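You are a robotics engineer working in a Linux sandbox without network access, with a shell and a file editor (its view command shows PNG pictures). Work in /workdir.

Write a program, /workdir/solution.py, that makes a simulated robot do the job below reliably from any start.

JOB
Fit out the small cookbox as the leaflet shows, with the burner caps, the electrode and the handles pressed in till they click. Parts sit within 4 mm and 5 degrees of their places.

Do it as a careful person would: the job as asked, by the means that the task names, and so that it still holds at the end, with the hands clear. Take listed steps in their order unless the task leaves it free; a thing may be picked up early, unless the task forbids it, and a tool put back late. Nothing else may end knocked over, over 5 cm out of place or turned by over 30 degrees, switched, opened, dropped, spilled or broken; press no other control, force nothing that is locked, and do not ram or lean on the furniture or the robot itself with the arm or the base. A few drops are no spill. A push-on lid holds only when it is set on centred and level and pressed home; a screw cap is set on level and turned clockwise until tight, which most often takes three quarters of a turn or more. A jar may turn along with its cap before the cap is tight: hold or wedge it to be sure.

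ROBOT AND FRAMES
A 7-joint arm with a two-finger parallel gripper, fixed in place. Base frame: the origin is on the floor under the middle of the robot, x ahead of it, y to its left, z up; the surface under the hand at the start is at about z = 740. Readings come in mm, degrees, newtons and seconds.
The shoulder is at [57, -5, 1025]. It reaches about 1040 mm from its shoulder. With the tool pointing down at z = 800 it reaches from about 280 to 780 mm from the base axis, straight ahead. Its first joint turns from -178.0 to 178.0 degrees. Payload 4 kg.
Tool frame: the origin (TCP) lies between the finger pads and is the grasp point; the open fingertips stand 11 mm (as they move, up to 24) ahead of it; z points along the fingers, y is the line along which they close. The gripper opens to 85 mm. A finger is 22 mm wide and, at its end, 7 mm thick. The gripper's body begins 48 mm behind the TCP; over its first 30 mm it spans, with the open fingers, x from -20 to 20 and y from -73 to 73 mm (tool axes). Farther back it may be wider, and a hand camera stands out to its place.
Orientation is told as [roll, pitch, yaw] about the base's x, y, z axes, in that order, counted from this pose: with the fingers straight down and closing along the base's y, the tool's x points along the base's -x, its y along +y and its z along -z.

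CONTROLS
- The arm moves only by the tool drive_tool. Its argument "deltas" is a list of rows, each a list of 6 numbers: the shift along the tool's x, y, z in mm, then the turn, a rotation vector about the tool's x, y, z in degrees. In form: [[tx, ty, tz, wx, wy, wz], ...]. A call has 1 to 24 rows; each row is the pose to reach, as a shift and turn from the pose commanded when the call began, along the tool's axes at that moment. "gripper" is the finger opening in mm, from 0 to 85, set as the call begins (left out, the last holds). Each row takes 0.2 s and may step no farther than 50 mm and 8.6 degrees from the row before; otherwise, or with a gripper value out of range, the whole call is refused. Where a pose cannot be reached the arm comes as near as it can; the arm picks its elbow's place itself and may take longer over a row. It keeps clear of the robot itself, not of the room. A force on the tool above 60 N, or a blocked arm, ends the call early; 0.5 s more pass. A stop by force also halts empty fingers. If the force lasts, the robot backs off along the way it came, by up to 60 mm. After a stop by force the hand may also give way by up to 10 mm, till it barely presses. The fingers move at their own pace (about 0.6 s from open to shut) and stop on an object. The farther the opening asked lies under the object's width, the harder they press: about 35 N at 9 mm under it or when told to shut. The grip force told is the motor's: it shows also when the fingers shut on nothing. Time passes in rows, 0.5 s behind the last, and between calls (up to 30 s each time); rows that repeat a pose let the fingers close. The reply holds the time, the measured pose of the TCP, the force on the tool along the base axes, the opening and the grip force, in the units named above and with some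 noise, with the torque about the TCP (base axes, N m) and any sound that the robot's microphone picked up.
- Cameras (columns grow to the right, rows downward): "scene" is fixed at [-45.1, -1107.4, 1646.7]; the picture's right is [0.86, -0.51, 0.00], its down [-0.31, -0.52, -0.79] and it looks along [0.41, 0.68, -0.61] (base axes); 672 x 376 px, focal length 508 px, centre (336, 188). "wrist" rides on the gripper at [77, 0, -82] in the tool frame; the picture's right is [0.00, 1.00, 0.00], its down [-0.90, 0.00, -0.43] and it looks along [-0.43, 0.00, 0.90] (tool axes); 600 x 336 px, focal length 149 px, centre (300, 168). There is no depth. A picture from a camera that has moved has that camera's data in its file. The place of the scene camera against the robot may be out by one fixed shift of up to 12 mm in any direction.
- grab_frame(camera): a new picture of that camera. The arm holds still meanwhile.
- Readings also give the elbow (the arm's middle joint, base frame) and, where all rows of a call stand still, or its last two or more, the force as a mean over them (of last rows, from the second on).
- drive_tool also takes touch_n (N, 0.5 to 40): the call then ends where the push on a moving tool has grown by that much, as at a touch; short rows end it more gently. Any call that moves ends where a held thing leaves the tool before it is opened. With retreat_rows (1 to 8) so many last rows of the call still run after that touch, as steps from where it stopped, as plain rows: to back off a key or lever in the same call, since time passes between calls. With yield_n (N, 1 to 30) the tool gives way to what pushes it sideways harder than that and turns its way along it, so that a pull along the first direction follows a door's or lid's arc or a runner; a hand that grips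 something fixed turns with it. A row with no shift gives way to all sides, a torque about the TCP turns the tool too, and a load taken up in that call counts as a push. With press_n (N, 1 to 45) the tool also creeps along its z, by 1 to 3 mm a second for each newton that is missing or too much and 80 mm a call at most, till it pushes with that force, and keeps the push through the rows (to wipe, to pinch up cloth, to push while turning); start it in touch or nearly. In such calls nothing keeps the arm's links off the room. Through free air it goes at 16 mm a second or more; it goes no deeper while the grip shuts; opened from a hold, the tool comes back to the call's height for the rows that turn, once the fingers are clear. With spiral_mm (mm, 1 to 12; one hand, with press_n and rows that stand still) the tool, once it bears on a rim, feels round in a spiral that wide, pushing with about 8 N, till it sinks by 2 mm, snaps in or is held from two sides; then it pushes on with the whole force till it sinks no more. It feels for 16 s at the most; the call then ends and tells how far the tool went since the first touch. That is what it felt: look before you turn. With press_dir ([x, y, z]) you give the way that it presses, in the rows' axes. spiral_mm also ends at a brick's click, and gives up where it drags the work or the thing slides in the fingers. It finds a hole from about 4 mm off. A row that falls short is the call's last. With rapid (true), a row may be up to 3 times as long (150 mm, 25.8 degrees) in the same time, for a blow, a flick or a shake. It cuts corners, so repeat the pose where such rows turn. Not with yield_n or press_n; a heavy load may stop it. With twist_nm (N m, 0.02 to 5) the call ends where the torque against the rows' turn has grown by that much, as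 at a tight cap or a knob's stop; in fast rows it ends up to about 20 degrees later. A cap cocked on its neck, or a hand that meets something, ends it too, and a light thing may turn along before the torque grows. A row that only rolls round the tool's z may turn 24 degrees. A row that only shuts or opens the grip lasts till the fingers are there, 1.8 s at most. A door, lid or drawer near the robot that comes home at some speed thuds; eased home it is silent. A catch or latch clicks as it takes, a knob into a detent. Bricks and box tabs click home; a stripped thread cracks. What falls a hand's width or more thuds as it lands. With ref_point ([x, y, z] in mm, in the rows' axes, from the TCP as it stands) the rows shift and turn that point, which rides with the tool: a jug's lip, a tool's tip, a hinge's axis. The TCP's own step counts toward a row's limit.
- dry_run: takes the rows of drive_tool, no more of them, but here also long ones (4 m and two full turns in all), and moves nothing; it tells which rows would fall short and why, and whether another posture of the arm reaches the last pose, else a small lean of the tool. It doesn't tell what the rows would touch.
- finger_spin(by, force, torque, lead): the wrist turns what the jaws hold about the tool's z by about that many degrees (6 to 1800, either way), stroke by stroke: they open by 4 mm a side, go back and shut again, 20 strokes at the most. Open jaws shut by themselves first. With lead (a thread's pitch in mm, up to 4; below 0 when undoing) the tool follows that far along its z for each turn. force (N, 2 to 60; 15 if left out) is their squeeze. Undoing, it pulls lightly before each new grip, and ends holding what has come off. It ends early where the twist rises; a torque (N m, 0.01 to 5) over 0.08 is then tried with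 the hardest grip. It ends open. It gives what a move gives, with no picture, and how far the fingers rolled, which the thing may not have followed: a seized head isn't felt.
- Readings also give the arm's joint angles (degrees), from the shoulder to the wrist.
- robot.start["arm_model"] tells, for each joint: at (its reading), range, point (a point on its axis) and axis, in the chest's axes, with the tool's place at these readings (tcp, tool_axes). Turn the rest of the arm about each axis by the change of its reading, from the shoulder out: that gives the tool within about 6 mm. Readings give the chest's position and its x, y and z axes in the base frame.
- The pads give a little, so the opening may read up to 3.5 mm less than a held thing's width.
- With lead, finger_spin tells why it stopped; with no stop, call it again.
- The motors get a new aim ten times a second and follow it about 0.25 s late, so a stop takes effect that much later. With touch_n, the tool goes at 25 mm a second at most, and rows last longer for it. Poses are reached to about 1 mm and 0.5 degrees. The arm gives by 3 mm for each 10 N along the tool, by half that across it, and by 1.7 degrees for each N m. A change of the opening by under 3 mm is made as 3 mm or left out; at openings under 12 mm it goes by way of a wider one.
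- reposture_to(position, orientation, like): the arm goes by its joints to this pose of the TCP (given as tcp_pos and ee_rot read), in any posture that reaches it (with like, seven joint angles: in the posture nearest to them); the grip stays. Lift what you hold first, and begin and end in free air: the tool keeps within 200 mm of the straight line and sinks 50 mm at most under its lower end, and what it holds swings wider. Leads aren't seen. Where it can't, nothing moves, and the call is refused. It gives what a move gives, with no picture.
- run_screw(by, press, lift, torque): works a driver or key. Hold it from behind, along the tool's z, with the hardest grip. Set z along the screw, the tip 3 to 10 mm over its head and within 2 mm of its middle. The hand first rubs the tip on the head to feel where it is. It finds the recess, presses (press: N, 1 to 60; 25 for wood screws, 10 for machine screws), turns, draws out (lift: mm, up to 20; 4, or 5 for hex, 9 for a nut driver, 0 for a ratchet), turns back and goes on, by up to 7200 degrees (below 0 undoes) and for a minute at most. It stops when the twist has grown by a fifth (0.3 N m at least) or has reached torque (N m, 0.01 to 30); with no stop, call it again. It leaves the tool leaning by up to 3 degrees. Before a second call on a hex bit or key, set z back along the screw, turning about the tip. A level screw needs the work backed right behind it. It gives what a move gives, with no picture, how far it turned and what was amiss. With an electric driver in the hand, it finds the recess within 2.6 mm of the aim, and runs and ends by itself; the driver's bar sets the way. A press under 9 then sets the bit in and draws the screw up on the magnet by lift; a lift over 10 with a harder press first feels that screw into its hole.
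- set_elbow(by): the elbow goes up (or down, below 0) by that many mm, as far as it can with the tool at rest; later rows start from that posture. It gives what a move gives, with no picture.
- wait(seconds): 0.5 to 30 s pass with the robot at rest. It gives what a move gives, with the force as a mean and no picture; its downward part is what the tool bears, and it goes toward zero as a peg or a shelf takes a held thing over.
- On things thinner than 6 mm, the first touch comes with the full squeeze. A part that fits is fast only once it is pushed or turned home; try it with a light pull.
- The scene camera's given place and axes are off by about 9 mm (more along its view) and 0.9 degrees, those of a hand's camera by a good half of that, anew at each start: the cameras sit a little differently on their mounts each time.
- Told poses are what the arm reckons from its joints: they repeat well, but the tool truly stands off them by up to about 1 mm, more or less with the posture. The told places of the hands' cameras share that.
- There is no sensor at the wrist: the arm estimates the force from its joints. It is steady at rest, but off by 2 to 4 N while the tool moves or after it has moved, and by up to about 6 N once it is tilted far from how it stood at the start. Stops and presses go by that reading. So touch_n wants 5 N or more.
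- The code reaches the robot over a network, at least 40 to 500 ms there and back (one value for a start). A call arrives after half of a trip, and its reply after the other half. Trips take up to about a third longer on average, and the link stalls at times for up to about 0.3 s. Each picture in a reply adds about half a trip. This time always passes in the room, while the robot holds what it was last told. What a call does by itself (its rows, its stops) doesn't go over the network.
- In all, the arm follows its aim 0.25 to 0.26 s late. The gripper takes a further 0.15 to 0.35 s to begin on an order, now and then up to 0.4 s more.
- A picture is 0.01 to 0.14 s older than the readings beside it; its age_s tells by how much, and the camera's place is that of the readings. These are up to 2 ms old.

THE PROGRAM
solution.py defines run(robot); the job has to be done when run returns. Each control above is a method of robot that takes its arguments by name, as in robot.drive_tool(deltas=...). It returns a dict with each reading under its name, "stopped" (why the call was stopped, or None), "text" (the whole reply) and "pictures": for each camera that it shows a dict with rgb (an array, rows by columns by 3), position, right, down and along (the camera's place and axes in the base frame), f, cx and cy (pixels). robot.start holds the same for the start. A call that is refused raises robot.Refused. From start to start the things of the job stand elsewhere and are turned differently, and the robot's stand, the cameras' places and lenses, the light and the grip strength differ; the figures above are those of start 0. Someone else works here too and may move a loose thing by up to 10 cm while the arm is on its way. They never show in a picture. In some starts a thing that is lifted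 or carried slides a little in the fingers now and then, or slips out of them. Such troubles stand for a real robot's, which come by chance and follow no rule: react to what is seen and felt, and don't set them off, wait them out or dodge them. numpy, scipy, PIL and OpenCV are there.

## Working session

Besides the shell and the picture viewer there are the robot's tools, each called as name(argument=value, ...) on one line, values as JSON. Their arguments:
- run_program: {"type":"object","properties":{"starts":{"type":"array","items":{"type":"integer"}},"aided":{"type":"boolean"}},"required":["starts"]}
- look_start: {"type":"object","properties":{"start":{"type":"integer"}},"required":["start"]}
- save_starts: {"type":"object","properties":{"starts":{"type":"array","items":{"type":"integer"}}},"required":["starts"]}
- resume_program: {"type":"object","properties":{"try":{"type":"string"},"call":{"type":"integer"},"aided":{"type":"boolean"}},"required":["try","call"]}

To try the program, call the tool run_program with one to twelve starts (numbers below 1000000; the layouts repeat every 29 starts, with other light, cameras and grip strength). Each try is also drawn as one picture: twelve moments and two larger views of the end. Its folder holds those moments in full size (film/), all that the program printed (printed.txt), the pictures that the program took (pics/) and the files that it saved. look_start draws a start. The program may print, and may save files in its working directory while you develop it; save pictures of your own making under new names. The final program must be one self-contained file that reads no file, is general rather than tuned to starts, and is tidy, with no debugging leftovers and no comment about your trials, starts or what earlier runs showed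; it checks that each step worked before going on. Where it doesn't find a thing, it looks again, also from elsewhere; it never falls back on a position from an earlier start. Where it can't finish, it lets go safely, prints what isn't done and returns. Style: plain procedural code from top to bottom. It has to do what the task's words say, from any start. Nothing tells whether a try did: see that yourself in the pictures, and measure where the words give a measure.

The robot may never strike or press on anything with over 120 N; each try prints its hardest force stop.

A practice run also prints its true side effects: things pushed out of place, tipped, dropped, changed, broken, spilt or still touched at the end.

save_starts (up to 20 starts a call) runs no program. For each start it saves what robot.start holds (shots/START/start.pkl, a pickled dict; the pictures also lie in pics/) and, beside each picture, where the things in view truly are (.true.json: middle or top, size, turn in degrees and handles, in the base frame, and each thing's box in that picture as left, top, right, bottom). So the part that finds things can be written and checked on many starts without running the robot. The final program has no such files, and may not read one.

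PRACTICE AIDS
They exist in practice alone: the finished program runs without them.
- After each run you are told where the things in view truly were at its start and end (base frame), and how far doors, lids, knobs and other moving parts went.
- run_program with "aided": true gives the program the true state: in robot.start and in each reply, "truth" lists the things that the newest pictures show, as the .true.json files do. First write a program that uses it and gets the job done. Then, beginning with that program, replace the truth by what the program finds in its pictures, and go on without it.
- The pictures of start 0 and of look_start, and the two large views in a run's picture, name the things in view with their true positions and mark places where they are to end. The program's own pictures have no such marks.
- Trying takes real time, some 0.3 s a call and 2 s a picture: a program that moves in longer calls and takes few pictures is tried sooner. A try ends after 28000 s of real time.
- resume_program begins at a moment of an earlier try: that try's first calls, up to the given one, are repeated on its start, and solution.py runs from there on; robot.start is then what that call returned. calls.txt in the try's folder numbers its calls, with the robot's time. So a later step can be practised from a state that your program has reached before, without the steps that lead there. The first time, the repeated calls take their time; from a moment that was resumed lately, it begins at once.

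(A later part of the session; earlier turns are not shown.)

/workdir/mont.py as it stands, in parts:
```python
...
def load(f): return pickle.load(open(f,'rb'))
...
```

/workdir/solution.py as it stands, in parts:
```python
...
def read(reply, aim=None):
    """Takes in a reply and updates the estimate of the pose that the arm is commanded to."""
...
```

```bash
cd /workdir && sed -n 960,1440p solution.py
```

```text
        best = best_of([best, *tries])
        if best.score > 1.35:
            break
        tried = (abs(apply(inv(rough.pose), cells)) < shape.corners.max(0) + 6).all(-1)
        space[tried & (space > 0)] *= min(best_of(tries).score, 0.8)
    return best


def study(part, views):
    """Refines the pose and the score of a part from close views."""
    known, S.things = S.things, without(S.things, [part])
    map_heights()
    seen = realign(make_thing(part.kind, part.pose), views, 3 if in_box(part.pose) else 0.05)
    slant = 200 / part.shape.radius
    propped = clearance(shift(z=2) @ seen.pose, part.shape.skin, 25) < 6
    if propped:
        tilted = polished(part.kind, seen.pose, views)
        if norm(between(seen.pose, tilted.pose)[3:5]) > slant or in_box(part.pose):
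            seen = likeliest(seen, [tilted])
    if seen.score * steadiness(seen) < 1.3 or in_box(part.pose):
        seen = likeliest(seen, at_rest(seen, views, KINDS[part.kind].rests))
    seen = turn_to_match(seen, views)
    for _ in range(16 if propped and seen.score * steadiness(seen) < 1.3 else 0):
        trial = make_thing(part.kind, nudged(seen.pose, S.random.normal(0, (1.5, 1.5, 4, slant, slant, slant / 2))))
        seen = likeliest(seen, [refit(refit(trial, views, 3, 3), views, 3, 3)])
    seen = turn_to_match(seen, views)
    if part.kind == "burner" and seen.pose[2, 2] < 0.5 and not on_end(seen):      # with no slots, its roll hardly shows
        flipped = [rest @ turn(x=roll) for rest in KINDS["burner"].rests for roll in (146, -146)]
        seen = likeliest(best_of(at_rest(seen, views, flipped)), [seen])
    lean = lean_and_yaw(seen.pose)[0]
    if part.kind in CLICKING and norm(lean) < 9:      # so small a lean hardly shows on a small part
        upright = refit(make_thing(part.kind, nudged(seen.pose, np.r_[0, 0, 0, -lean])), views, 1, 0.01)
        seen = upright if upright.score > 0.8 * seen.score else seen
    lowered = refit(make_thing(part.kind, shift(z=-footing(seen)) @ seen.pose), views, 0.02)
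    if footing(seen) < 2 or (footing(seen) < 8 and lowered.score > 0.9 * seen.score * steadiness(seen)):
        seen = lowered
    part.pose, part.score, S.things = seen.pose, seen.score * steadiness(seen), known
    return part


# ---------------------------------------------------------------- keeping clear

MARGINS = np.float32([0, 1, 2, 4, 6, 10, 16, 25])


def map_heights(*left_out):
    """Maps how high things stand on the table, by the mm, once for each margin around them."""
    heights = np.float32(np.where(S.tall > 0, S.tall, -99)).repeat(CELL, 0).repeat(CELL, 1)
    for thing in [S.box, *without(S.things, left_out)]:
        pose = shift(*-PLAN[0, 0]) @ inv(S.frame) @ thing.pose
        for solid, planes in zip(thing.shape.solids, thing.shape.planes):
            corners = np.clip(apply(pose, solid)[:, :2], 0, np.subtract(heights.shape, 2)).astype(int)
            (x0, y0), (x1, y1) = corners.min(0), corners.max(0) + 2
            cells = np.moveaxis(np.mgrid[x0:x1, y0:y1, :1][..., 0], 0, -1)
            enter, leave = crossing(planes, apply(inv(pose), cells), pose[2, :3])
            heights[x0:x1, y0:y1] = np.maximum(heights[x0:x1, y0:y1], np.where(enter < leave, leave, -99))
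    layers = [heights]
    for step in np.diff(MARGINS):
        layers.append(cv2.dilate(layers[-1], disc(int(step))))
    S.heights = np.reshape(layers, (len(layers), -1))


def clearance(poses, points, bonus=0):
    """The room that is left around some points, at each pose; bonus adds to their room over the table."""
    x, y, z = np.moveaxis(apply(shift(*-PLAN[0, 0]) @ inv(S.frame) @ np.asarray(poses), points), -1, 0)
    rows, columns = np.multiply(PLAN.shape[:2], CELL)
    cells = np.clip(x + 0.5, 0, rows - 1).astype(int) * columns + np.clip(y + 0.5, 0, columns - 1).astype(int)
    room = np.where(z < 0.3, -1, np.minimum(z + bonus, MARGINS[-1]))
    near = z < S.heights[-1, cells] + MARGINS[-1]
    room[near] = np.minimum(room[near], np.minimum(z[near] - S.heights[:, cells[near]], MARGINS[:, None]).max(0))
    return room.min(-1)


def inland(pose, points):
    """How far inside the table's edge these points all lie."""
    return sample(S.inland, on_plan(pose, points)).min()


def moving_skin(gap):
    """Points on the hand and on what it holds, in the tool frame."""
    skin = hand_shape(round(gap)).skin
    return np.r_[skin, apply(S.in_hand, S.held.shape.skin)] if S.held else skin


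def within_reach(pose):
    """The pose leaned outward as far as the wrist demands, and moved level as far as the arm's length demands."""
    axis = np.cross(unit((pose[:3, 3] - S.shoulder) * [1, 1, 0]), [0, 0, 1])
    leaned = np.array([nudged(pose, np.r_[0, 0, 0, axis * lean]) for lean in (0, 1, 2, 3, 5, 7, 10, 14, 20)])
    pose = leaned[(posture(leaned)[1] < 114).argmax()]
    wrist = apply(pose, [0, 0, -HAND]) - S.shoulder
    limits = np.sqrt(np.maximum(np.square([256, 723]) - wrist[2] ** 2, 0))
    return shift(*unit(wrist[:2]) * np.clip(norm(wrist[:2]), *limits) - wrist[:2]) @ pose


def route(start, goal, skin):
    """The lowest way up, across and down to a goal that keeps clear of everything, or None."""
    least, from_wall = min(4, *clearance([start, goal], skin)) - 0.1, clearance(shift(z=300) @ start, skin)
    for height in np.arange(min(start[2, 3], goal[2, 3]), S.frame[2, 3] + 400, 15):
        up, over = (shift(z=max(0, height - pose[2, 3])) @ pose for pose in (start, goal))
        rise, cross, sink = ([within_reach(pose) for pose in poses]
                             for poses in (line(start, up, 25), [up, *swing(up, over)], line(over, goal, 25)))
        needed = np.clip(from_wall - 9 + 2 * np.arange(len(cross)), 1, 16)
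        if (clearance(cross[len(cross) // 2], skin) >= needed[0] and (clearance(cross, skin) >= needed).all()
                and clearance(rise + sink, skin).min() >= least):
            poses = [start, *rise, *cross, *sink, goal]
            return [pose for last, pose in zip(poses, poses[1:]) if abs(pose - last).max() > 1e-3]
    return None


def untangle():
    """Brings the arm back to its usual posture, high over the table."""
    angle = bearing(S.tool[:3, 3])[0]
    high = shift(*S.shoulder) @ turn(z=angle) @ shift(440) @ turn(z=180) @ DOWN
    move(within_reach(shift(z=high[2, 3] - S.aim[2, 3]) @ S.aim))
    try:
        read(S.robot.reposture_to(position=high[:3, 3].tolist(), orientation=[0, 0, float(wrapped(angle + 180))],
                                  like=[float(angle), 20, 0, 88, 0, 72, 0]))
    except S.robot.Refused:
        print("The arm could not go back to its usual posture.")


def travel(goal, gap=None):
    """Goes to a pose in free air, setting the fingers once they have room. True if it arrives with what it held."""
    fingers, skin = {}, moving_skin(S.gap)
    if gap is not None:
        fingers, skin = {"gripper": float(gap)}, np.r_[skin, moving_skin(gap)]
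        if abs(gap - S.gap) > 2 and clearance(S.tool, skin) < 5:
            move(within_reach(way_out(S.aim, skin, slant=False)[-1]))
    for attempt in range(3):
        joints = np.array(S.reply["joint angles"])
        if joints[[1, 5]].min() < -10 or (attempt == 2 and abs(joints).max() > 172):
            untangle()
        poses = route(S.aim, goal, skin)
        if poses is None or dropped():
            return False
        if drive(poses or [goal], **fingers):
            return not dropped()
    return False


def dropped():
    return S.held is not None and S.gap < max(S.held_gap - 4, S.held_gap / 3)


def way_out(tool, skin, slant=True):
    """Poses that lead up from a tight spot into free air; with slant, they begin along the finger pads."""
    closing = tool[:3, 1]
    first = unit([0, 0, 1] - closing * closing[2]) if slant else np.array([0, 0, 1])
    poses = [shift(*first * rise) @ tool for rise in (0, 1.5, 3, 5, 7, 10, 14)]
    higher = [shift(*first * 18 + [0, 0, rise]) @ tool for rise in range(0, 180, 5)]
    room = np.minimum(clearance(higher, skin), 7)
    return poses + higher[:room.argmax() + 1]


# ---------------------------------------------------------------- choosing grips and moves

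# Ways to take hold of a part: the frame in which the fingers come down and close along y, the width
# there, how deep they go, the places along x, the steepest pitch, and a handicap.
HOLDS = {
    "burner": [(shift(-10) @ turn(x=roll), 17.5, depth, (-30, -15, 0, 15, 35), 45, handicap)
               for roll in range(0, 360, 10) for depth, handicap in ((7.5, 0), (4, 2))],
    "cap": [(turn(z=yaw) @ turn(y=tip) @ shift(x), 16, 5.5, (0,), 58, abs(x) / 2)
            for yaw in range(0, 180, 15) for tip in (0, 180) for x in (-5, 0, 5)]
    + [(turn(z=yaw) @ turn(x=90) @ turn(z=across), width, 5, (0,), 20, 0)
       for yaw in range(0, 360, 15) for across, width in ((0, 17.5), (90, 16))],
    "tube": [(turn(x=90 * k), 12 + 2 * (k % 2), 5 - k % 2, range(-48, 49, 16), 58, 0) for k in range(4)]
    + [(turn(x=90 * k) @ shift(z=3) @ turn(x=roll), 13 + 2 * (k % 2), 8 - abs(roll) / 4.5 - k % 2,
        (-32, 0, 32), 32, abs(roll) / 7) for k in range(4) for roll in (10, -10, 20, -20)],
    "electrode": [(turn(z=yaw) @ shift(x), 14, 6.5, (0,), 58, abs(x) / 2)
                  for yaw in range(0, 180, 15) for x in (-6, 0, 6)]
    + [(turn(z=yaw), 14, -0.5, (0,), 10, 1.5) for yaw in range(0, 180, 15)]
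    + [(turn(z=yaw) @ turn(y=90), 14, 4.5, (-6, 0, 8), 20, 0) for yaw in range(0, 360, 15)],
    "tent": [(shift(), 44, 11.6, range(-60, 61, 15), 20, 0), (shift(), 44, 11.6, (-15, 0, 15), 45, 3),
             (turn(x=180), 44, 2, range(-45, 46, 15), 20, 0)]
    + [(shift(0, s * 19.1, -4.5) @ turn(x=-s * 144), 7, 17, (-20, 0, 20), 45, 1) for s in (1, -1)],
    "grate": [(shift(y=y), 30.6, 3.7, range(-30, 31, 15), 10, abs(y) / 15) for y in (-25.6, 0, 25.6)],
    "handle": [(shift(), 20, -6.7, range(-30, 31, 15), 58, 0), (shift(), 20, -9.5, (0,), 0, 5),
               (turn(x=180), 20, 12, range(-30, 31, 15), 58, 0)]
    + [(shift(z=12) @ turn(x=roll), 20 + abs(roll) / 8, 5.3, range(-30, 31, 15), 32, abs(roll) / 6)
       for roll in (10, -10, 20, -20)]
    + [(turn(x=roll), 34, depth, range(-20, 21, 10), 58, 8 - depth) for roll in (90, -90) for depth in (8, 4.5)]
    + [(shift(z=5.5) @ turn(x=roll), 22.5, 7, (-38, 38), 0, 2) for roll in (90, -90)]}

# The same for sliding a part over the table: with the fingers shut on it, or else with their tips pressed on it.
PINCHED = ("grate", "cap", "electrode")
SLIDES = {
    "burner": [(shift(-10) @ turn(x=roll) @ turn(z=90), 40, -8.5, (-6, 6), 0, 2) for roll in range(0, 360, 10)],
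    "cap": [(turn(x=-90 * k) @ turn(z=yaw), 23, 5, (0,), 32, 2) for k in range(3) for yaw in range(0, 180, 15)],
    "tube": [(turn(x=90 * k) @ turn(z=90), 40, k % 2 - 7, (-8, 0, 8), 20, 0) for k in range(4)],
    "electrode": [(turn(x=-90) @ turn(z=90 + yaw), 15 + abs(yaw) / 3, 4, (0,), 32, 2 + abs(yaw) / 15)
                  for yaw in range(-75, 91, 15)],
    "tent": [(shift(x, s * 13, 8.8) @ turn(x=s * lean) @ shift(y=s * 6.5) @ turn(z=90),
              60, 4.5, (0,), 0, (lean + abs(x)) / 18)
             for s in (1, -1) for x in (-15, 0, 15) for lean in (0, 12, 24, 36)]
    + [(shift(), 0, -12.3, range(-80, 81, 20), 45, 3)]
    + [(shift(x, 0, 12.3) @ turn(x=s * 145) @ shift(y=s * 15) @ turn(z=90), 40, -1.6, (0,), 20, abs(x) / 18)
       for s in (1, -1) for x in (-30, 0, 30)],
    "grate": [(shift(y=y) @ turn(x=roll), 5, 3 - abs(roll) / 5, range(-80, 81, 20), 32, (roll / 10) ** 2)
              for y in 25.6 * np.arange(-2.5, 3) for roll in (-16, -8, 0, 8, 16)],
    "handle": [(shift(z=5.5) @ turn(x=roll) @ turn(z=90), 40, -10, (-8, 0, 8), 20, 0) for roll in (90, -90)]
    + [(turn(x=roll) @ turn(z=90), 30, -16.7, (-4, 4), 20, 40) for roll in (0, 180)]}

# How a part may be put down to be taken anew. A tent that is put on its side is then tipped upright.
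PERCHES = {
    "burner": [shift(z=13) @ turn(x=roll) for roll in (0, 20, -20, 180)] + [shift(z=82.5) @ turn(y=-90)]
    + [KINDS["burner"].rests[0] @ turn(x=roll) for roll in (0, 146, -146)],
    "cap": [shift(z=8.75), shift(z=9) @ turn(x=180)]
    + [shift(z=-2) @ ON_SIDE @ turn(z=spin) for spin in range(0, 360, 90)],
    "tube": [shift(z=7 - k % 2) @ turn(x=90 * k) for k in range(4)]
    + [shift(z=58.5) @ turn(y=pitch) for pitch in (90, -90)],
    "electrode": KINDS["electrode"].rests[:2],
    "tent": KINDS["tent"].rests + [shift(z=21.3) @ turn(x=roll) for roll in (100, -100)],
    "grate": KINDS["grate"].rests,
    "handle": [shift(z=17), shift(z=17) @ turn(x=180), ON_SIDE, ON_SIDE @ turn(z=180)]
    + [shift(z=45) @ turn(y=pitch) for pitch in (90, -90)]}


@cache
def grips(kind, sliding=False):
    """All grips on a kind of part: the tool's pose in the part's frame, the width and a cost."""
    rows = []
    for frame, width, depth, places, steepest, handicap in (SLIDES if sliding else HOLDS)[kind]:
        for x, flip, pitch in product(places, (0, 180), (0, 10, -10, 20, -20, 32, -32, 45, -45, 58, -58)):
            if abs(pitch) <= steepest:
                corner = 11 * abs(np.sin(np.radians(pitch))) + 4.5 * np.cos(np.radians(pitch))
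                tool = frame @ shift(x, 0, corner - depth) @ turn(z=flip) @ turn(y=pitch) @ DOWN
                rows.append((tool @ shift(z=4.5 - fingertip(width)), width,
                             handicap + (x / (60 if sliding else 30)) ** 2 + abs(pitch) / 18))
    return SimpleNamespace(**dict(zip(("tools", "widths", "costs"), map(np.array, zip(*rows)))))


@cache
def closing_skin(width, play):
    """Points on the hand when it is open by some play a side, and on its fingertips once they have closed."""
    closed = hand_shape(width).skin
    return np.r_[hand_shape(width + 2 * play).skin, closed[closed[:, 2] > 0]]


def opening(tool, width, plays=(6, 3)):
    """How cramped the open hand is at a pose, as a cost, and the opening that suits it."""
    best = np.inf, width + 2 * plays[-1]
    for play in plays:
        skin = closing_skin(round(width), play)
        room = clearance(tool, skin, np.maximum(skin[:, 2] + 15, 0))
        if room >= 1:
            best = min(best, (5 / room - 5 / MARGINS[-1] + (plays[0] - play) / 4, width + 2 * play))
        if room > 6:
            break
    return best


def reach_costs(tools):
    """What it costs the arm to hold the hand at these poses, with its wrist well off what stands beside the table."""
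    lean = np.degrees(np.arccos(np.clip(-tools[:, 2, 2], -1, 1)))
    costs = np.where(lean < 62, arm_cost(tools) + (lean / 40) ** 2, np.inf)
    room = clearance(shift(z=300) @ tools[costs < np.inf], ring(0, 0, 52, -350, 6))
    costs[costs < np.inf] += np.where(room >= 16, 0, np.inf)
    return costs


def hand_costs(tools, widths, costs, best_only=False, plays=(6, 3)):
    """Adds to each cost what it takes to have the hand at that pose; best_only skips those that can't win."""
    costs, totals = costs + reach_costs(tools), np.full(len(tools), np.inf)
    for k in np.argsort(costs):
        if costs[k] >= (totals.min() if best_only else np.inf):
            break
        totals[k] = costs[k] + opening(tools[k], widths[k], plays)[0]
    return totals


def takes(part):
    """What each grip on a part costs, and the tool's pose for it."""
    table = grips(part.kind)
    tools = part.pose @ table.tools
    return hand_costs(tools, table.widths, table.costs + misgivings(tools)), tools


def misgivings(tools):
    """An extra cost for tool poses like those that have gone wrong."""
    return sum(3 * np.exp(-norm((tools - failed) / [0.4, 0.4, 0.4, 25], axis=(1, 2)) ** 2) for failed in S.failed)


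def open_seats(kind):
    taken = [thing.seat[:3, 3] for thing in seated() if thing.kind == kind]
    return [seat for seat in LEAFLET[kind][0] if all(norm(seat[:3, 3] - place) > 10 for place in taken)]


def seatings(kind):
    """What it costs to put a part in an open seat with each grip, and the part's pose there."""
    table, short = grips(kind), shift(z=4 if kind == "handle" else 0)
    usable = -table.tools[:, 2, 2] > (0.9 if kind in ("cap", "electrode") else 0.6)
    usable &= (abs(table.tools[:, 2, 1]) < 0.1) | (kind not in ("tube", "handle"))      # these roll in a slanting grip
    poses = np.array([S.box.pose @ seat @ turn(z=yaw)
                      for seat in open_seats(kind) for yaw in range(0, 360, LEAFLET[kind][1])])
    costs = np.array([hand_costs(short @ tools, table.widths, np.where(usable, misgivings(tools), np.inf))
                      for tools in poses[:, None] @ table.tools])
    return costs.min(0) - min(costs.min(), 99), poses[costs.argmin(0)]


def free_spots(part, avoid=None):
    """Roomy spots on the table within easy reach, the best first."""
    free = S.top & (S.heights[1].reshape(len(PLAN) * CELL, -1)[::CELL, ::CELL] < 0)
    places = apply(S.frame, PLAN)
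    if avoid:
        free &= norm(places - avoid.pose[:3, 3], axis=2) > avoid.shape.radius + 70
    room = np.minimum(CELL * cv2.distanceTransform(free, cv2.DIST_L2, 5), part.shape.radius + 50)
    value = room - (bearing(places)[1] - 480) ** 2 / 1200 - norm(places - part.pose[:3, 3], axis=2) / 25
    spots = []
    for _ in range(8):
        place = places[np.unravel_index(np.where(room > 15, value, -np.inf).argmax(), value.shape)]
        value[norm(places - place, axis=2) < 60] = -np.inf
        spots.append(place)
    return spots


def resting_poses(part, spot, rest):
    """The poses in which a part fits on the table at a spot, with a cost for each."""
    for yaw in range(0, 360, 30):
        pose = shift(*spot) @ turn(z=yaw + lean_and_yaw(S.frame)[1]) @ rest
        room = clearance(shift(z=2) @ pose, part.shape.skin, 25)
        if room >= 6 and inland(pose, part.shape.corners) > 25:
            yield pose, 10 / room + (rest[2, 2] < 0.99)


def make_plan(cost, part, grip, tool, goal, purpose):
    """A move: with the tool at that pose, take the part by this grip to the goal, to seat, lay or slide it."""
    table = grips(part.kind, purpose == "slide")
    return SimpleNamespace(cost=cost, part=part, grip=table.tools[grip], width=table.widths[grip], tool=tool, goal=goal,
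                           purpose=purpose)


def cost_from(kind, pose, onward_costs):
    """What it costs to take a part from some pose to its seat."""
    return hand_costs(pose @ grips(kind).tools, grips(kind).widths, grips(kind).costs + onward_costs, True).min()


@cache
def perch_costs(kind):
    """How cramped the hand is by the bare table, for each way to put a part down and each grip."""
    table, heights, S.heights = grips(kind), S.heights, np.full_like(S.heights, -99)
    costs = [[opening(tool, width)[0] if tool[2, 2] < -0.46 else np.inf
              for tool, width in zip(S.frame @ shift(z=1) @ rest @ table.tools, table.widths)]
             for rest in PERCHES[kind]]
    S.heights = heights
    return np.float32(costs)


def stopovers(part, avoid):
    """Where a part can be put down: its pose, the cost of that, and at best what each grip costs there."""
    for rank, spot in enumerate(free_spots(part, avoid)):
        for rest, cramped in zip(PERCHES[part.kind], perch_costs(part.kind)):
            if not avoid or rest[2, :3] @ part.pose[2, :3] > 0.7:
                for pose, cost in resting_poses(part, spot, rest):
                    costs = cramped.copy()
                    costs[cramped < np.inf] += reach_costs(pose @ grips(part.kind).tools[cramped < np.inf])
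                    yield pose, 2 + cost + rank / 4, costs


def tipping_way(kind, pose):
    """For a tent on its side, the level direction in which it tips upright; else zero."""
    return unit(pose[:3, 2] * [-1, -1, 0]) * (kind == "tent" and abs(pose[2, 1]) > 0.95)


def plans_to_lay(part, seat_costs, avoid=None):
    """Searches for the cheapest way to a seat on which a part is put down and taken anew once or more.

    Gives its first move, if there is one, and what it costs to finish with each grip.
    """
    table, (costs, tools), ways, checked = grips(part.kind), takes(part), list(stopovers(part, avoid)), set()
    if not ways:
        return [], seat_costs
    poses, fees, holds = map(np.array, zip(*ways))
    tipping = np.array([tipping_way(part.kind, pose) for pose in poses])
    while True:
        onward, earlier = seat_costs, None
        while not np.array_equal(onward, earlier):
            after = fees + np.where(tipping.any(1), 10, (holds + np.float32(table.costs + onward)).min(1))
            laying = (holds + np.float32(after[:, None])).min(0)
            onward, earlier = np.minimum(onward, laying), onward
        first = grip = (costs + laying).argmin()
        cost, stops = costs[first] + laying[first], []
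        if cost == np.inf:
            return [], onward
        while not stops or (laying[grip] < seat_costs[grip] and not tipping[stops[-1]].any()):
            stops.append((holds[:, grip] + after).argmin())
            grip = (holds[stops[-1]] + table.costs + onward).argmin()
        if checked.issuperset(stops):
            return [make_plan(cost, part, first, tools[first], poses[stops[0]], "lay")], onward
        for stop in set(stops) - checked:
            checked.add(stop)
            for reach, spread in ((0, 0), (38, 10), (76, 10)) if tipping[stop].any() else ((0, 0),):
                there = shift(*reach * tipping[stop, :2], 1) @ poses[stop] @ table.tools
                usable = np.where(holds[stop] < np.inf, misgivings(there), np.inf)
                holds[stop] = np.maximum(holds[stop], hand_costs(there, table.widths + spread, usable))


def plans_to_slide(part, onward_costs):
    """Moves that slide a part over the table to where it can be taken."""
    if in_box(part.pose):
        return []
    table, plays, plans = grips(part.kind, True), (4,) if part.kind in PINCHED else (0,), []
    tools = part.pose @ table.tools
    costs = hand_costs(tools, table.widths, table.costs + misgivings(tools), plays=plays)
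    for angle in range(0, 360, 18):
        way, room = (S.frame @ turn(z=angle))[:3, 0], clearance(shift(z=2) @ part.pose, part.shape.skin, 25)
        (along, across, _), (x, y, _) = way @ part.pose[:3, :3], apply(table.tools, [0, 0, 20]).T
        # An upright tent is pushed on a slope or pulled by its ridge.
        firm = np.where(table.widths > 0, y * across < -9, x * along > 0.7 * abs(x))
        pushes = np.where(firm | (part.kind != "tent" or part.pose[2, 2] < 0), costs, np.inf)
        for length in (7, 14, 22, 32, 45, 60, 80, 100, 120, 140, 160, 180) if pushes.min() < np.inf else ():
            goal, least = shift(*way * length) @ part.pose, min(room, 4)
            room = clearance(shift(z=2) @ goal, part.shape.skin, 25)
            if room < least - 2 * (room > 1) or inland(goal, [0, 0, 0]) < min(inland(part.pose, [0, 0, 0]) - 0.5, 25):
                break
            onward = cost_from(part.kind, goal, onward_costs)
            totals = hand_costs(goal @ table.tools, table.widths, pushes + 2 * onward, True, plays)
            cost = totals.min() / 2 + 4 + length / 100 + 4 / max(room, 1)
            plans.append(make_plan(cost, part, totals.argmin(), tools[totals.argmin()], goal, "slide"))
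    return plans


def loose(kind=None):
    return [thing for thing in S.things if thing.seat is None and thing.kind in ([kind] if kind else LEAFLET)]


def seated():
    return [thing for thing in S.things if thing.seat is not None]


def next_move(kind):
    """The best move toward seating one more part of a kind, or None. What lies loose in the cookbox goes first."""
    plans = [SimpleNamespace(cost=np.inf)]
    parts = [part for part in loose(kind) if in_box(part.pose)] or loose(kind)
    if not parts:
        return None
    map_heights(*parts)
    seat_costs, seats = seatings(kind)
    for part in parts:
        map_heights(part)
        costs, tools = takes(part)
        grip = (costs + seat_costs).argmin()
        plans.append(make_plan(costs[grip] + seat_costs[grip], part, grip, tools[grip], seats[grip], "seat"))
    for part in parts:
        if min(plan.cost for plan in plans) > 7:
            map_heights(part)
            lays, onward_costs = plans_to_lay(part, seat_costs)
            plans += lays + plans_to_slide(part, onward_costs)
    for part in parts:
        for other in without(loose(), [part]):
            if min(plan.cost for plan in plans) == np.inf and apart(part, other) < 40:
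                map_heights(other)
                plans += plans_to_lay(other, 0 * grips(other.kind).costs, part)[0]
    best = min(plans, key=lambda plan: plan.cost)
    return best if best.cost < np.inf else None


# ---------------------------------------------------------------- looking around

def viewpoint(target, distance, spin=0, out=0, side=0):
    """The tool pose that has the camera at a distance from a target, leaning outward and sideways."""
    facing = turn(z=bearing(target)[0]) @ turn(side, -out) @ turn(z=180 + spin) @ DOWN
    return shift(*target) @ facing @ shift(*-S.camera[:3, 3]) @ shift(0.1 * distance, 0, -distance)


def photos(poses, gap):
    """Pictures from those of the poses that the hand gets to."""
    map_heights()
    return [photo() for pose in poses if travel(within_reach(pose), gap)]


def learn_table_colour(views, points):
    colours = [sample(view.rgb, project(view, points))[in_sight(view, points, [shell()])] for view in views]
    S.table_colour = np.percentile(np.concatenate(colours), 65, axis=0)


def line_up(box, views, leeway):
    """Puts the cookbox where the views show it: by its outline within some leeway, then by all of its edges."""
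    scan(box, views, around(box.pose, x=(leeway, 4), y=(leeway, 4), yaw=(10, 2)))
    for ranges in (dict(x=(60, 1), yaw=(2.8, 0.7)), dict(y=(60, 1), yaw=(2.8, 0.7)),
                   dict(x=(7, 1), y=(7, 1), yaw=(0.6, 0.3))):
        scan(box, views, around(box.pose, box.pose, **ranges), outline=False)
```

```bash
cd /workdir && sed -n 1440,1947p solution.py
```

```text
        scan(box, views, around(box.pose, box.pose, **ranges), outline=False)


def spot_box(views):
    """Sets the cookbox roughly where the views show it, with its front toward the robot."""
    colours, seen = overhead(views, 85, 1300)
    room = seen & (bearing(apply(S.frame, PLAN))[1] > 330)
    spots = best_matches(tints(colours)["grey"].mean(0), seen, room, SHELL, shift(), 2)
    for spot, yaw in product(spots, (0, 90, 180, 270)):
        box = make_thing("box", spot @ turn(z=yaw))
        if box.pose[:2, 0] @ (box.pose[:2, 3] - S.shoulder[:2]) > 0:
            line_up(box, views, 32)
            box.score = fit(box, views, (10, 10, 0.01, 0.001, 0.001, 3))
            S.box = box if box.score > S.box.score else S.box
    return S.box.score > 0


def find_box(attempt):
    """Finds the cookbox from high up, then measures it and the camera's mount from all sides."""
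    S.box = make_thing("box", shift(z=-1000))
    start = bearing(S.tool[:3, 3])[0]
    sides = np.copysign([0, 1, 1], [0, start, -start])      # the hand stays between its start and straight ahead
    targets = [apply(shift(*S.shoulder[:2], S.frame[2, 3]) @ turn(z=side * (10 + 14 * attempt) or start), [600, 0, 0])
               for side in sides]
    high = photos([viewpoint(target, 420, 0, 16, 20 * attempt * side) for target, side in zip(targets, sides)], 85)
    if not high:
        return False
    learn_table_colour(high, apply(shift(*targets[0]) @ turn(z=start), PLAN[150:270:8, 130:550:8].reshape(-1, 3)))
    calibrate_on_fingers(high)
    if not spot_box(high):
        return False
    sides = (270, 0, 0, 0), (220, 70, 0, 15), (210, 150, 0, 0), (220, 0, 25, 0), (210, -150, 0, 0), (220, -70, 0, -15)
    views = photos([viewpoint(apply(S.box.pose, [0, 0, 50]), *side) @ shift(12) for side in sides], 85)
    if len(views) < 3:
        return False
    beside = [(x, y, 0) for x, y in product(range(-200, 100, 10), range(-450, 450, 10)) if abs(y) > 200]
    learn_table_colour(high + views, apply(S.box.pose, beside))
    calibrate_on_fingers(high + views)
    for view in views:
        mask_hand(view)
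    line_up(S.box, views, 24)
    S.box.score = fit(S.box, views, (20, 20, 3, 0.001, 0.001, 5), (3, 2, 2, 1.5, 1.5), trust=0.3)
    return views if S.box.score > 0.2 else None


def survey(jitter=0):
    """Pictures of the whole table around the cookbox, from spots that differ by some jitter each time."""
    poses = []
    for x, y in ((-190, 0), (-180, -230), (-170, -440), (90, -440), (60, -250),
                 (60, 250), (110, 440), (-170, 480), (-200, 340), (-180, 180)):
        target = apply(S.frame, [x, y, 0] + jitter * S.random.uniform(-1, 1, 3) * [1, 1, 0])
        reach = bearing(target)[1]
        poses.append(viewpoint(target, 245, out=np.clip((reach - 660) / 8, 0, 28) + np.clip((reach - 310) / 4, -20, 0)))
    return photos(poses, 0)


def look_into_box():
    """Pictures of the cookbox, each time from the same four places, even after it has been moved."""
    for _ in range(2):
        views = photos([S.box.pose @ shift(0, y, 60) @ turn(y=-out) @ turn(z=180) @ DOWN @ shift(-50, 0, -135)
                        for out, y in ((22, -85), (-8, -85), (-8, 85), (22, 85))], 0)
        if check_box(views) or not check_box(views, 110):
            break
    S.box_seen = S.box.pose
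    for view in views:
        view.box = S.box.pose
    return views


def look_at(thing, count=3):
    """Close pictures of a thing, each from another side."""
    map_heights()
    target, near = thing.pose[:3, 3], 135 + 0.35 * thing.shape.radius
    poses = np.array([viewpoint(target, distance, spin, out) @ shift(ahead * distance, side * distance)
                      for distance, spin, out, (ahead, side) in product(
                          (near, 1.25 * near, 1.7 * near), range(-135, 136, 45), (-25, 0, 20, 40),
                          ((0, -0.45), (0, 0.45), (0.2, 0), (-0.15, 0)))])
    poses = poses[arm_cost(poses) < 2]
    poses = poses[clearance(poses, hand_shape(0).skin[::2]) >= 25]
    worth = np.array([view_worth(thing, SimpleNamespace(**{**vars(S.blank), "told": pose @ S.camera}))
                      for pose in poses])
    views = []
    while len(views) < count and worth.any():
        effort = arm_cost(poses) + norm(rotvec(poses @ inv(S.aim)), axis=1) / 90
        best = (worth * np.exp(-0.12 * effort + 0.02 * S.random.normal(size=len(worth)))).argmax()
        if travel(poses[best], 0):
            views.append(photo())
        ways = unit((poses @ S.camera)[:, :3, 3] - target)
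        worth *= np.minimum(norm(ways - ways[best], axis=1) / 0.65, 1)
        worth[worth < 0.03] = 0
    return views


def check_box(views, leeway=0):
    """Refits the cookbox, and what is seated in it, to close views. False if they don't show it within some leeway."""
    unmoved, moved = (make_thing("box", shift(z=S.frame[2, 3] - pose[2, 3]) @ pose)
                      for pose in (S.box_seen, S.box.pose))
    if leeway:
        line_up(moved, views, leeway)
    others = [make_thing(thing.kind, moved.pose @ thing.seat) for thing in seated()] + ([S.held] if S.held else [])
    scan(moved, views, around(moved.pose, moved.pose, x=(2, 1), y=(2, 1)), others, outline=False)
    for box in unmoved, moved:
        box.score = fit(box, views, (1.5, 1.5, 0.15, 0.001, 0.001, 0.5), (3, 2, 1.5), others)
    if max(unmoved.score, moved.score) < (0.42 if S.held else 0.68) * S.good_fit:
        return False
    S.box = best_of([unmoved, moved])
    for thing in seated():
        thing.pose = S.box.pose @ thing.seat
    return True


def note_if_seated(part):
    """Counts a part that needs no click as fitted, if it has been seen in an open seat."""
    for seat, yaw in product(open_seats(part.kind), range(0, 360, LEAFLET[part.kind][1])):
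        place = seat @ turn(z=yaw)
        weights = [1, 1, 1.2, 0.15 if part.kind == "burner" else 0.7, 1, 1]
        miss = between(shift(), inv(S.box.pose @ place) @ part.pose) * weights
        if part.kind not in CLICKING and part.score > 0.7 and norm(miss[:3]) < 2.8 and norm(miss[3:]) < 3:
            part.seat, part.pose = place, S.box.pose @ place


def missing(kind):
    return sum(thing.kind == kind and thing.score > 0.7 for thing in S.things) < KINDS[kind].count


def inspect(part):
    """Looks closely at where a part should be, and gives the loose parts of its kind that are seen there."""
    views = look_at(part)
    if len(views) < 2:
        return [part]
    if on_end(part):
        scan(part, views, around(part.pose, x=(16, 1.6), y=(16, 1.6), yaw=(30, 10)), neighbours(part))
    place, earlier = part.pose[:3, 3], part.score
    if not in_box(part.pose):
        update_things(views)
    seen = [study(thing, views) for thing in loose(part.kind) if norm(thing.pose[:2, 3] - place[:2]) < 35]
    for thing in seen:      # these two may be faint, but two sightings that agree bear each other out
        if earlier > {"electrode": 0.6, "burner": 1.9}.get(thing.kind, np.inf) and norm(thing.pose[:3, 3] - place) < 6:
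            thing.score *= 1.6
    if all(thing.score < 0.9 for thing in seen) and (seen or missing(part.kind)):
        S.things = without(S.things, seen)
        if not in_box(part.pose):
            cues = [np.clip(tints(view.rgb)[KINDS[part.kind].colour], 0, 1) for view in views]
            seen.append(study(hunt(part.kind, views, cues, place), views))
            seen[-1].score *= 0.85
        seen = [thing for thing in [best_of(seen or [part])] if thing.score > 0.55]
        S.things += seen
        S.mistaken += [part] if 0 < earlier < 1 and not seen else []
    for thing in seen:
        note_if_seated(thing)
    return [thing for thing in seen if norm(thing.pose[:2, 3] - place[:2]) < 35]


def search_box(kind):
    """Looks for a part that has come into the cookbox, or against it, since its last pictures."""
    views, cues = [], []
    for view, before in product(look_into_box(), S.box_views):
        if norm(between(inv(view.box) @ view.tool, inv(before.box) @ before.tool)) < 25:
            views.append(view)
            cues.append(changes(view, before))
    if len(views) > 1:
        part = hunt(kind, views, cues, S.box.pose[:3, 3])
        if part.score > 0.6 and study(part, views).score > 0.6:
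            S.things.append(part)


def search(kind):
    """Looks for a part that is gone: around the place where it was last, in the cookbox and all over the table."""
    near = norm(S.last_pose[:2, 3] - S.box.pose[:2, 3]) < 190 + SHAPES[kind].radius
    if near:
        search_box(kind)
    if missing(kind) and not in_box(S.last_pose):
        guess = make_thing(kind, S.last_pose)
        if footing(guess) > 15:
            guess.pose = shift(*guess.pose[:2, 3], S.frame[2, 3] + 15)
        S.things.append(guess)
        inspect(guess)
    if missing(kind):
        update_things(survey(50))
    if missing(kind) and not near:
        search_box(kind)


# ---------------------------------------------------------------- handling parts

def home_in(goal):
    """Corrects the small error that a move leaves."""
    for _ in range(3):
        move(goal)
        miss = between(goal, S.aim)
        if norm(miss[:3]) < 0.35 and norm(miss[3:]) < 0.2:
            break


def feel(poses, beyond=0):
    """Runs gently through the poses, and on down by some mm, till the hand touches something. True if it did."""
    goal = poses[-1]
    poses = poses + (line(goal, shift(z=-beyond) @ goal, 1.5) if beyond else [])
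    if drive(poses, touch_n=6) or dropped():
        return False
    if S.tool[2, 3] - goal[2, 3] < 3:
        return True
    return not drive([pose for pose in poses if pose[2, 3] < S.tool[2, 3]], touch_n=7)


def let_go(width):
    """Opens the fingers, notes where the part was left, and draws the hand up into free air."""
    part, S.held = S.held, None
    gap = opening(S.tool, width)[1]
    set_gap(gap)
    part.pose = S.last_pose = S.tool @ S.in_hand
    S.things.append(part)
    map_heights()
    poses = way_out(S.aim, moving_skin(gap))
    drive(poses[3::4] + poses[-1:])


def reach_for(plan, plays):
    """Brings the open hand over a part and checks that it still lies there. Gives the way down, or None."""
    part = plan.part
    map_heights(part)
    gap = opening(plan.tool, plan.width, plays)[1]
    map_heights()
    poses = way_out(plan.tool, moving_skin(gap))[::-1]
    if not travel(within_reach(poses[0]), gap):
        return None
    home_in(within_reach(poses[0]))
    seen, others = make_thing(part.kind, part.pose), neighbours(part)
    views = [photo()]
    seen.score = fit(seen, views, (0.6, 0.6, 0.01, 0.01, 0.01, 0.6), (2, 1.5), others) / KINDS[part.kind].sure
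    least = min(part.score, 1.6) * (0.22 if part.kind == "electrode" else 0.45)
    if seen.score < least and view_worth(part, views[0]) > 0.2:
        return None
    return [shift(*seen.pose[:3, 3] - part.pose[:3, 3]) @ pose for pose in poses]


def draw_inland():
    """Brings the held part away from the table's edge as low as there is room, before it is lifted higher."""
    skin, place = moving_skin(S.gap), S.in_hand[:3, 3]
    start = inland(S.aim, place)
    for rise in range(0, 70, 8) if start < 75 else ():
        up = shift(z=rise) @ S.aim
        ends = np.array([shift(*way) @ up for way in ring(0, 0, 105 - start, 0)])
        ends = [end for end in ends[arm_cost(ends) < 3]
                if inland(end, place) > 70 + start / 3 and clearance(line(up, end, 8), skin).min() >= 10]
        if ends:
            drive([up, max(ends, key=lambda end: inland(end, place))])
            return


def pick(plan):
    """Takes a part up as planned. True if it is in the hand."""
    poses = reach_for(plan, (6, 3))
    if poses is None:
        return False
    gap, goal = S.gap, poses[-1]
    if feel(poses):
        move(shift(z=1.5) @ S.aim)
    short = S.tool[2, 3] - goal[2, 3]
    if short < (8 if plan.part.kind == "electrode" and plan.part.pose[2, 2] > 0.9 else 4):
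        set_gap(max(0, plan.width - 14))
        if abs(S.gap - plan.width) < 3.5:
            S.held, S.held_gap, S.in_hand = plan.part, S.gap, shift(*-short * goal[2, :3] * [1, 0, 1]) @ inv(plan.grip)
            S.things = without(S.things, [plan.part])
            look_in_hand(False)
            map_heights()
            if drive([within_reach(shift(z=rise) @ S.aim) for rise in (3, 10, 22)]):
                draw_inland()
            return not dropped()
        set_gap(gap)
    drive([pose for pose in poses[::-1] if pose[2, 3] > S.tool[2, 3]][::2])
    return False


def slide(plan):
    """Slides a part over the table as planned."""
    pinched = plan.part.kind in PINCHED
    poses = reach_for(plan, (4,) if pinched else (0,))
    if poses is None:
        return False
    gap, goal = S.gap, poses[-1]
    touched = feel(poses, 0 if pinched else 8)
    arrived = abs(S.tool[2, 3] - goal[2, 3]) < 6
    if arrived:
        if touched:
            move(shift(z=-1) @ S.aim)
        if pinched:
            set_gap(0)
        arrived = move(shift(*plan.goal[:3, 3] - plan.part.pose[:3, 3]) @ S.aim, 5, touch_n=18)
        plan.part.pose = shift(*S.tool[:2, 3] - goal[:2, 3]) @ plan.part.pose
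        set_gap(gap)
    map_heights()
    drive([within_reach(pose) for pose in way_out(S.aim, moving_skin(gap))[3::2]])
    return arrived


def look_in_hand(carried=True):
    """Measures how the part sits in the fingers, where it may have slid or swung if carried. Gives the picture."""
    views, part = [photo()], S.held
    part.pose = S.tool @ S.in_hand
    moved, axes = make_thing(part.kind, part.pose), turn(*-lean_and_yaw(S.tool @ DOWN)[0]) @ S.tool
    spread = (0.4, 0.1, 1.5, 0.1, 1, 0.1) if carried else (1, 0.1, 0.3, 0.1, 0.4, 0.1)
    part.score = fit(part, views, spread, axes=axes)
    if carried:
        scan(moved, views, around(moved.pose, axes, z=(25 if on_end(part) else 10, 1), pitch=(18, 1.5)))
        moved.score = fit(moved, views, (1, 0.1, 1.5, 0.1, 2, 0.1), axes=axes)
        if moved.score > 1.15 * part.score:
            part.pose, part.score = moved.pose, moved.score
    S.in_hand = inv(S.tool) @ part.pose
    return views


def carry(goal):
    """Carries the held part to just over a goal, and gives the tool's way down to it, or None."""
    poses = way_out(goal @ inv(S.in_hand), moving_skin(S.gap), slant=False)[::-1]
    if not travel(within_reach(poses[0])):
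        return None
    home_in(within_reach(poses[0]))
    return poses


def tip_upright(pose):
    """Draws the held tent from its side past its balance with loose fingers, then draws them out from under it."""
    part, S.held, way = S.held, None, tipping_way("tent", pose)[:2]
    for gap, reach, rise in (13, 16, -4), (24, 60, 0):
        set_gap(gap)
        move(shift(*reach * way, rise) @ S.aim, 4, touch_n=14)
    part.pose = shift(*pose[:2, 3] + 38 * way, S.frame[2, 3]) @ turn(z=lean_and_yaw(pose)[1]) @ KINDS["tent"].rests[0]
    S.things.append(part)


def lay(goal, width):
    """Puts the held part down on the table. True if it got there."""
    part, poses = S.held, carry(goal)
    if poses:
        look_in_hand()
        poses = carry(goal)
    if not poses:
        return False
    feel(poses, 5)
    if S.tool[2, 3] - poses[-1][2, 3] > (25 if on_end(part) else 9):
        move(within_reach(shift(z=20) @ S.aim), 10)
        return False
    if tipping_way(part.kind, goal).any():
        tip_upright(goal)
    else:
        let_go(width)
    part.pose, part.score = shift(z=-footing(part)) @ part.pose, 2
    return True


def press(**options):
    """Presses straight down, then eases off. True if something clicked."""
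    drive([S.aim] * 10, press_n=30, press_dir=(-S.aim[2, :3]).tolist(), **options)
    for _ in range(5):
        S.aim, S.doubt, push = S.tool, 4 * POSE_NOISE, S.reply["ft_force"][2]
        if push < 7:
            break
        move(shift(z=0.38 * push) @ S.aim)
    return "snap" in S.heard


def press_handle(part):
    """Presses a handle home with the shut fingers. True if it clicked."""
    tools = np.array([part.pose @ shift(z=17) @ turn(z=yaw) @ turn(y=pitch) @ DOWN @ shift(z=-fingertip(0))
                      for yaw, pitch in product(range(0, 360, 90), (0, 10, -10))])
    tool = tools[(arm_cost(tools) + 60 * (1 + tools[:, 2, 2])).argmin()]
    if not travel(shift(z=14) @ tool, 0):
        return False
    feel(line(S.aim, tool, 2.5), 6)
    clicked = press()
    move(shift(z=25) @ S.aim)
    return clicked


def seat(plan):
    """Puts the held part in its seat, trying a little to each side where it meets an edge. True if it sits there."""
    part, place, offset, height = plan.part, inv(S.box.pose) @ plan.goal, (0, 0), 0
    sidesteps = [(0, 1), (0, -1), (0, 2), (0, -2)] if part.kind == "tent" else [(-1, 0), (1, 0), (0, 1), (0, -1)]
    for attempt, guess in enumerate(1.3 * np.array([(0, 0), *sidesteps])):
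        if not carry(S.box.pose @ place) or not check_box(look_in_hand()):
            return False
        # A long part tips away from a wall that it met.
        tipped = (inv(S.box.pose) @ part.pose)[0, 2] * part.shape.radius
        offset = (offset[0] + 2 * np.sign(tipped), 0) if abs(tipped) > max(3, 86 - height) else guess
        goal = S.box.pose @ shift(*offset, CLICKING.get(part.kind, 0)) @ place
        poses = carry(goal)
        if poses is None:
            return False
        S.heard = ""
        feel(poses, 0 if part.kind == "handle" else 5)
        if dropped():
            return False
        height, short = (S.tool @ S.in_hand)[2, 3] - [S.box.pose[2, 3], goal[2, 3]]
        done = short < (3 if attempt < 2 else 4.4)
        if part.kind in ("cap", "electrode"):
            done = press() if done else attempt > 0 and short < 12 and (press(spiral_mm=3) or press())
        if done:
            let_go(plan.width)
            return confirm(part, place)
        move(shift(z=15) @ S.aim, 8)
    return False


def confirm(part, place):
    """Makes sure of a part that was left in a seat, by its click or else by pictures. True if it sits there."""
    if part.kind in ("cap", "electrode") or (part.kind == "handle" and (press_handle(part) or press_handle(part))):
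        part.seat, part.pose, part.score = place, S.box.pose @ place, 1
    views = look_into_box()
    if part.seat is None:
        S.things = without(S.things, [part])
        seen = [refit(make_thing(part.kind, S.box.pose @ place), views, 1, 1), polished(part.kind, part.pose, views)]
        seen = seen[int(realign(seen[1], views, 3).score > 1.12 * seen[0].score)]
        part.pose, part.score = seen.pose, seen.score
        note_if_seated(part)
        S.things.append(part)
    if part.seat is not None:
        S.box_views = views
    elif part.score < 1:
        S.things = without(S.things, [part])
        search(part.kind)
    return part.seat is not None


def put_aside():
    """Lays down what the hand holds, as it is held, on a free spot of the table."""
    part = S.held
    part.pose = S.tool @ S.in_hand
    map_heights()
    level = turn(*rotvec(part.pose))
    rest = shift(z=-apply(level, part.shape.corners)[:, 2].min()) @ level
    for spot in free_spots(part):
        poses = np.array([pose for pose, _ in resting_poses(part, spot, rest)]).reshape(-1, 4, 4)
        costs = hand_costs(shift(z=4) @ poses @ inv(S.in_hand), [S.held_gap] * len(poses), 0, True)
        if dropped():
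            return
        if np.isfinite(costs).any() and lay(poses[costs.argmin()], S.held_gap):
            return
    feel([within_reach(pose) for pose in line(S.aim, shift(z=S.frame[2, 3] - S.aim[2, 3]) @ S.aim, 4)])
    let_go(S.held_gap)


def carry_out(plan):
    """Makes a move, and ends with an empty hand. A part that slips out on the way is looked for at once."""
    origin = plan.part.pose
    S.failed.append(plan.tool)
    if plan.purpose == "slide":
        slide(plan)
    elif pick(plan):
        placed = seat(plan) if plan.purpose == "seat" else lay(plan.goal, plan.width)
        if not placed and S.held and not dropped():
            S.failed.append(plan.goal @ plan.grip)
            put_aside()
            if not S.held:
                look_into_box()
    if S.held:
        print(f"The {plan.part.kind} slipped out of the fingers.")
        let_go(S.held_gap)
        if norm(S.last_pose[:2, 3] - origin[:2, 3]) < 45:
            S.last_pose = origin
        S.things, S.mistaken = without(S.things, [plan.part]), []
        search(plan.part.kind)


def fit_all(kind):
    """Seats all parts of a kind, looking at each closely before every move. True if that worked."""
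    checked, searches, S.last_pose = [], 0, S.box.pose
    for _ in range(24 + 12 * KINDS[kind].count):
        plan = next_move(kind)
        if plan is None:
            searches += 1
            checked = [thing for part in loose(kind) for thing in inspect(part)]
            if not loose(kind) and open_seats(kind):
                search(kind)
        elif without([plan.part], checked):
            checked += inspect(plan.part)
        else:
            checked = []
            carry_out(plan)
        if not open_seats(kind) or searches > 5:
            break
    return not open_seats(kind)


def run(robot):
    S.robot, S.heard, S.held, S.random = robot, "", None, np.random.default_rng(0)
    S.shoulder = np.array([60, 0, 1025.0])
    read(robot.start)
    S.camera, S.mount = inv(S.tool) @ make_view(robot.start["pictures"]["wrist"]).told, np.eye(4)
    S.frame, S.tall = shift(480, 0, 740), np.zeros(PLAN.shape[:2])
    S.things, S.failed, S.mistaken = [], [], []
    views = find_box(0) or find_box(1) or find_box(2)
    if not views:
        print("Nothing is done: the cookbox was not found.")
        return
    S.frame, S.box_seen, S.good_fit = S.box.pose, S.box.pose, S.box.score
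    S.box_views = look_into_box()
    views += survey()
    S.blank = views[-1]
    map_table(views)
    update_things(views)
    for kind in LEAFLET:
        if not fit_all(kind):
            break
    map_heights()
    travel(viewpoint(apply(S.frame, [-120, 0, 0]), 340), 40)
    left = [f"{len(open_seats(kind))} x {kind}" for kind in LEAFLET if open_seats(kind)]
    print("Not fitted: " + ", ".join(left) if left else "The cookbox is fitted out.")
```

```bash
cd /workdir && ls shots | wc -l && python - <<'E'
import pickle,glob,numpy as np,json
for f in sorted(glob.glob('shots/*/start.pkl'),key=lambda s:int(s.split('/')[1]))[:40]:
    s=pickle.load(open(f,'rb'))
    if f.startswith('shots/0/'):
        print(s.keys()); print(json.dumps(s['arm_model'])[:1500]); print(s['text'][:900])
    print(f.split('/')[1], s.get('chest position'), s['tcp_pos'])
E
```

```text
29
dict_keys(['stopped', 'text', 't', 'tcp_pos', 'ee_rot', 'ft_force', 'ft_torque', 'finger_gap', 'finger_force', 'joint angles', 'elbow', 'chest position', 'chest axes', 'pictures', 'arm_model'])
{"at": [-30.25, 24.75, -64.82, 88.88, 22.65, 80.82, 143.83], "range": [[-175.0, 175.0], [-126.0, 126.0], [-175.0, 175.0], [2.0, 145.0], [-175.0, 175.0], [-117.0, 117.0], [-175.0, 175.0]], "point": [[60.0, 0.0, -128.4], [57.3, -4.6, 0.0], [130.2, -54.5, 191.1], [203.1, -93.9, 384.5], [365.9, 32.6, 353.5], [450.2, 94.4, 336.5], [450.1, 94.3, 169.1]], "axis": [[0.0, 0.0, 1.0], [0.5038, 0.8638, 0.0], [-0.3616, 0.2109, -0.9082], [-0.4956, 0.7816, 0.3789], [-0.7966, -0.5829, 0.1603], [-0.5907, 0.8069, -0.0013], [-0.0001, 0.0015, 1.0]], "slides": [false, false, false, false, false, false, false], "tcp": [450.2, 94.1, 27.0], "tool_axes": [[-1.0, -0.0006, -0.0001], [-0.0006, 1.0, -0.0015], [0.0001, -0.0015, -1.0]]}
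t: 0.0
tcp_pos: [450.3, 94.0, 1051.7]
ee_rot: [-0.1, 0.0, 0.0]
ft_force: [0.0, 0.0, 0.0]
ft_torque: [0.0, 0.0, 0.0]
finger_gap: 85.2
finger_force: 0.0
joint angles: [-30.3, 24.7, -64.8, 88.9, 22.6, 80.8, 143.8]
elbow: [203.1, -94.0, 1409.1]
chest position: [0.0, 0.2, 1024.9]
chest axes: [[1.0, 0.0, 0.0], [0.0, 1.0, 0.0], [0.0, 0.0, 1.0]]
0 [0.0, 0.2, 1024.9] [450.3, 94.0, 1051.7]
1 [0.0, 0.0, 1024.6] [412.8, 202.3, 1097.7]
2 [0.1, -0.1, 1024.7] [277.4, 367.4, 1039.4]
3 [-0.2, 0.0, 1024.7] [356.4, 349.2, 1036.7]
4 [-0.1, 0.2, 1024.7] [323.1, 327.3, 1055.8]
5 [0.1, -0.1, 1024.8] [441.1, 130.7, 1099.0]
6 [-0.0, -0.0, 1024.9] [391.0, 242.7, 1103.2]
7 [-0.0, -0.1, 1024.8] [434.9, -148.2, 1057.2]
8 [0.1, 0.0, 1024.8] [367.6, 266.4, 1039.4]
9 [0.1, 0.1, 1024.8] [462.4, 88.4, 1021.8]
10 [0.0, 0.0, 1024.8] [446.6, -310.0, 1058.6]
11 [-0.0, -0.2, 1024.9] [447.6, -104.9, 1102.3]
12 [-0.0, -0.0, 1024.9] [457.4, 253.3, 1106.5]
13 [0.2, -0.1, 1024.8] [241.4, -391.5, 1017.1]
14 [-0.1, 0.1, 1024.8] [334.8, 315.3, 1024.9]
15 [-0.1, -0.2, 1024.8] [503.9, 20.5, 1063.5]
16 [0.1, 0.1, 1024.8] [444.1, -118.8, 1069.0]
17 [-0.1, 0.0, 1024.9] [495.7, 47.7, 1056.0]
18 [0.0, -0.2, 1024.7] [450.7, -302.7, 1061.4]
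19 [-0.2, 0.2, 1024.8] [538.8, 73.4, 1013.7]
20 [0.0, 0.2, 1024.8] [516.3, -127.3, 1039.7]
21 [0.2, -0.1, 1024.8] [446.7, 309.8, 1032.8]
22 [-0.1, 0.1, 1024.7] [475.4, -263.5, 1051.5]
23 [0.1, 0.0, 1024.8] [392.0, 239.8, 1119.9]
24 [0.0, 0.1, 1024.7] [356.9, 331.6, 1033.8]
25 [0.1, -0.0, 1024.8] [223.8, 358.7, 1019.2]
26 [-0.1, 0.1, 1024.7] [349.6, -299.4, 1070.2]
27 [-0.0, -0.1, 1024.8] [460.1, -2.7, 1071.2]
28 [0.2, -0.2, 1024.8] [470.3, -273.2, 1026.1]
```

```bash
cd /workdir && cat > lint.py <<'E'
import ast,builtins,symtable,re,sys
src=open('solution.py').read()
t=ast.parse(src)
top=set()
for n in t.body:
    if isinstance(n,ast.FunctionDef): top.add(n.name)
    elif isinstance(n,(ast.Import,ast.ImportFrom)):
        for a in n.names: top.add(a.asname or a.name)
    elif isinstance(n,ast.Assign):
        for x in n.targets:
            for y in ast.walk(x):
                if isinstance(y,ast.Name): top.add(y.id)
loads={n.id for n in ast.walk(t) if isinstance(n,ast.Name) and isinstance(n.ctx,ast.Load)}
print('unused top:',top-loads)
def walk(tab):
    for s in tab.get_symbols():
        if s.is_global() and s.get_name() not in top and not hasattr(builtins,s.get_name()): print('undefined',tab.get_name(),s.get_name())
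    for c in tab.get_children(): walk(c)
walk(symtable.symtable(src,'s','exec'))
for f in ast.walk(t):
    if isinstance(f,ast.FunctionDef):
        st={n.id for n in ast.walk(f) if isinstance(n,ast.Name) and isinstance(n.ctx,ast.Store)}|{a.arg for a in f.args.args}
        ld={n.id for n in ast.walk(f) if isinstance(n,ast.Name) and isinstance(n.ctx,ast.Load)}
        if st-ld-{'_'}: print('unused local',f.name,st-ld-{'_'})
st={n.attr for n in ast.walk(t) if isinstance(n,ast.Attribute) and isinstance(n.value,ast.Name) and n.value.id=='S' and isinstance(n.ctx,ast.Store)}
ld={n.attr for n in ast.walk(t) if isinstance(n,ast.Attribute) and isinstance(n.value,ast.Name) and n.value.id=='S' and isinstance(n.ctx,ast.Load)}
print('S only stored',st-ld,'only loaded',ld-st)
E
python lint.py
```

```text
unused top: {'run'}
undefined top s
undefined top x
undefined top y
undefined top z
undefined top yaw
undefined top kind
undefined top count
undefined top colour
undefined top height
undefined top rise
undefined top sure
undefined top rests
undefined top roll
undefined top depth
undefined top handicap
undefined top tip
undefined top across
undefined top width
undefined top k
undefined top lean
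undefined top spin
undefined top pitch
S only stored set() only loaded set()
```

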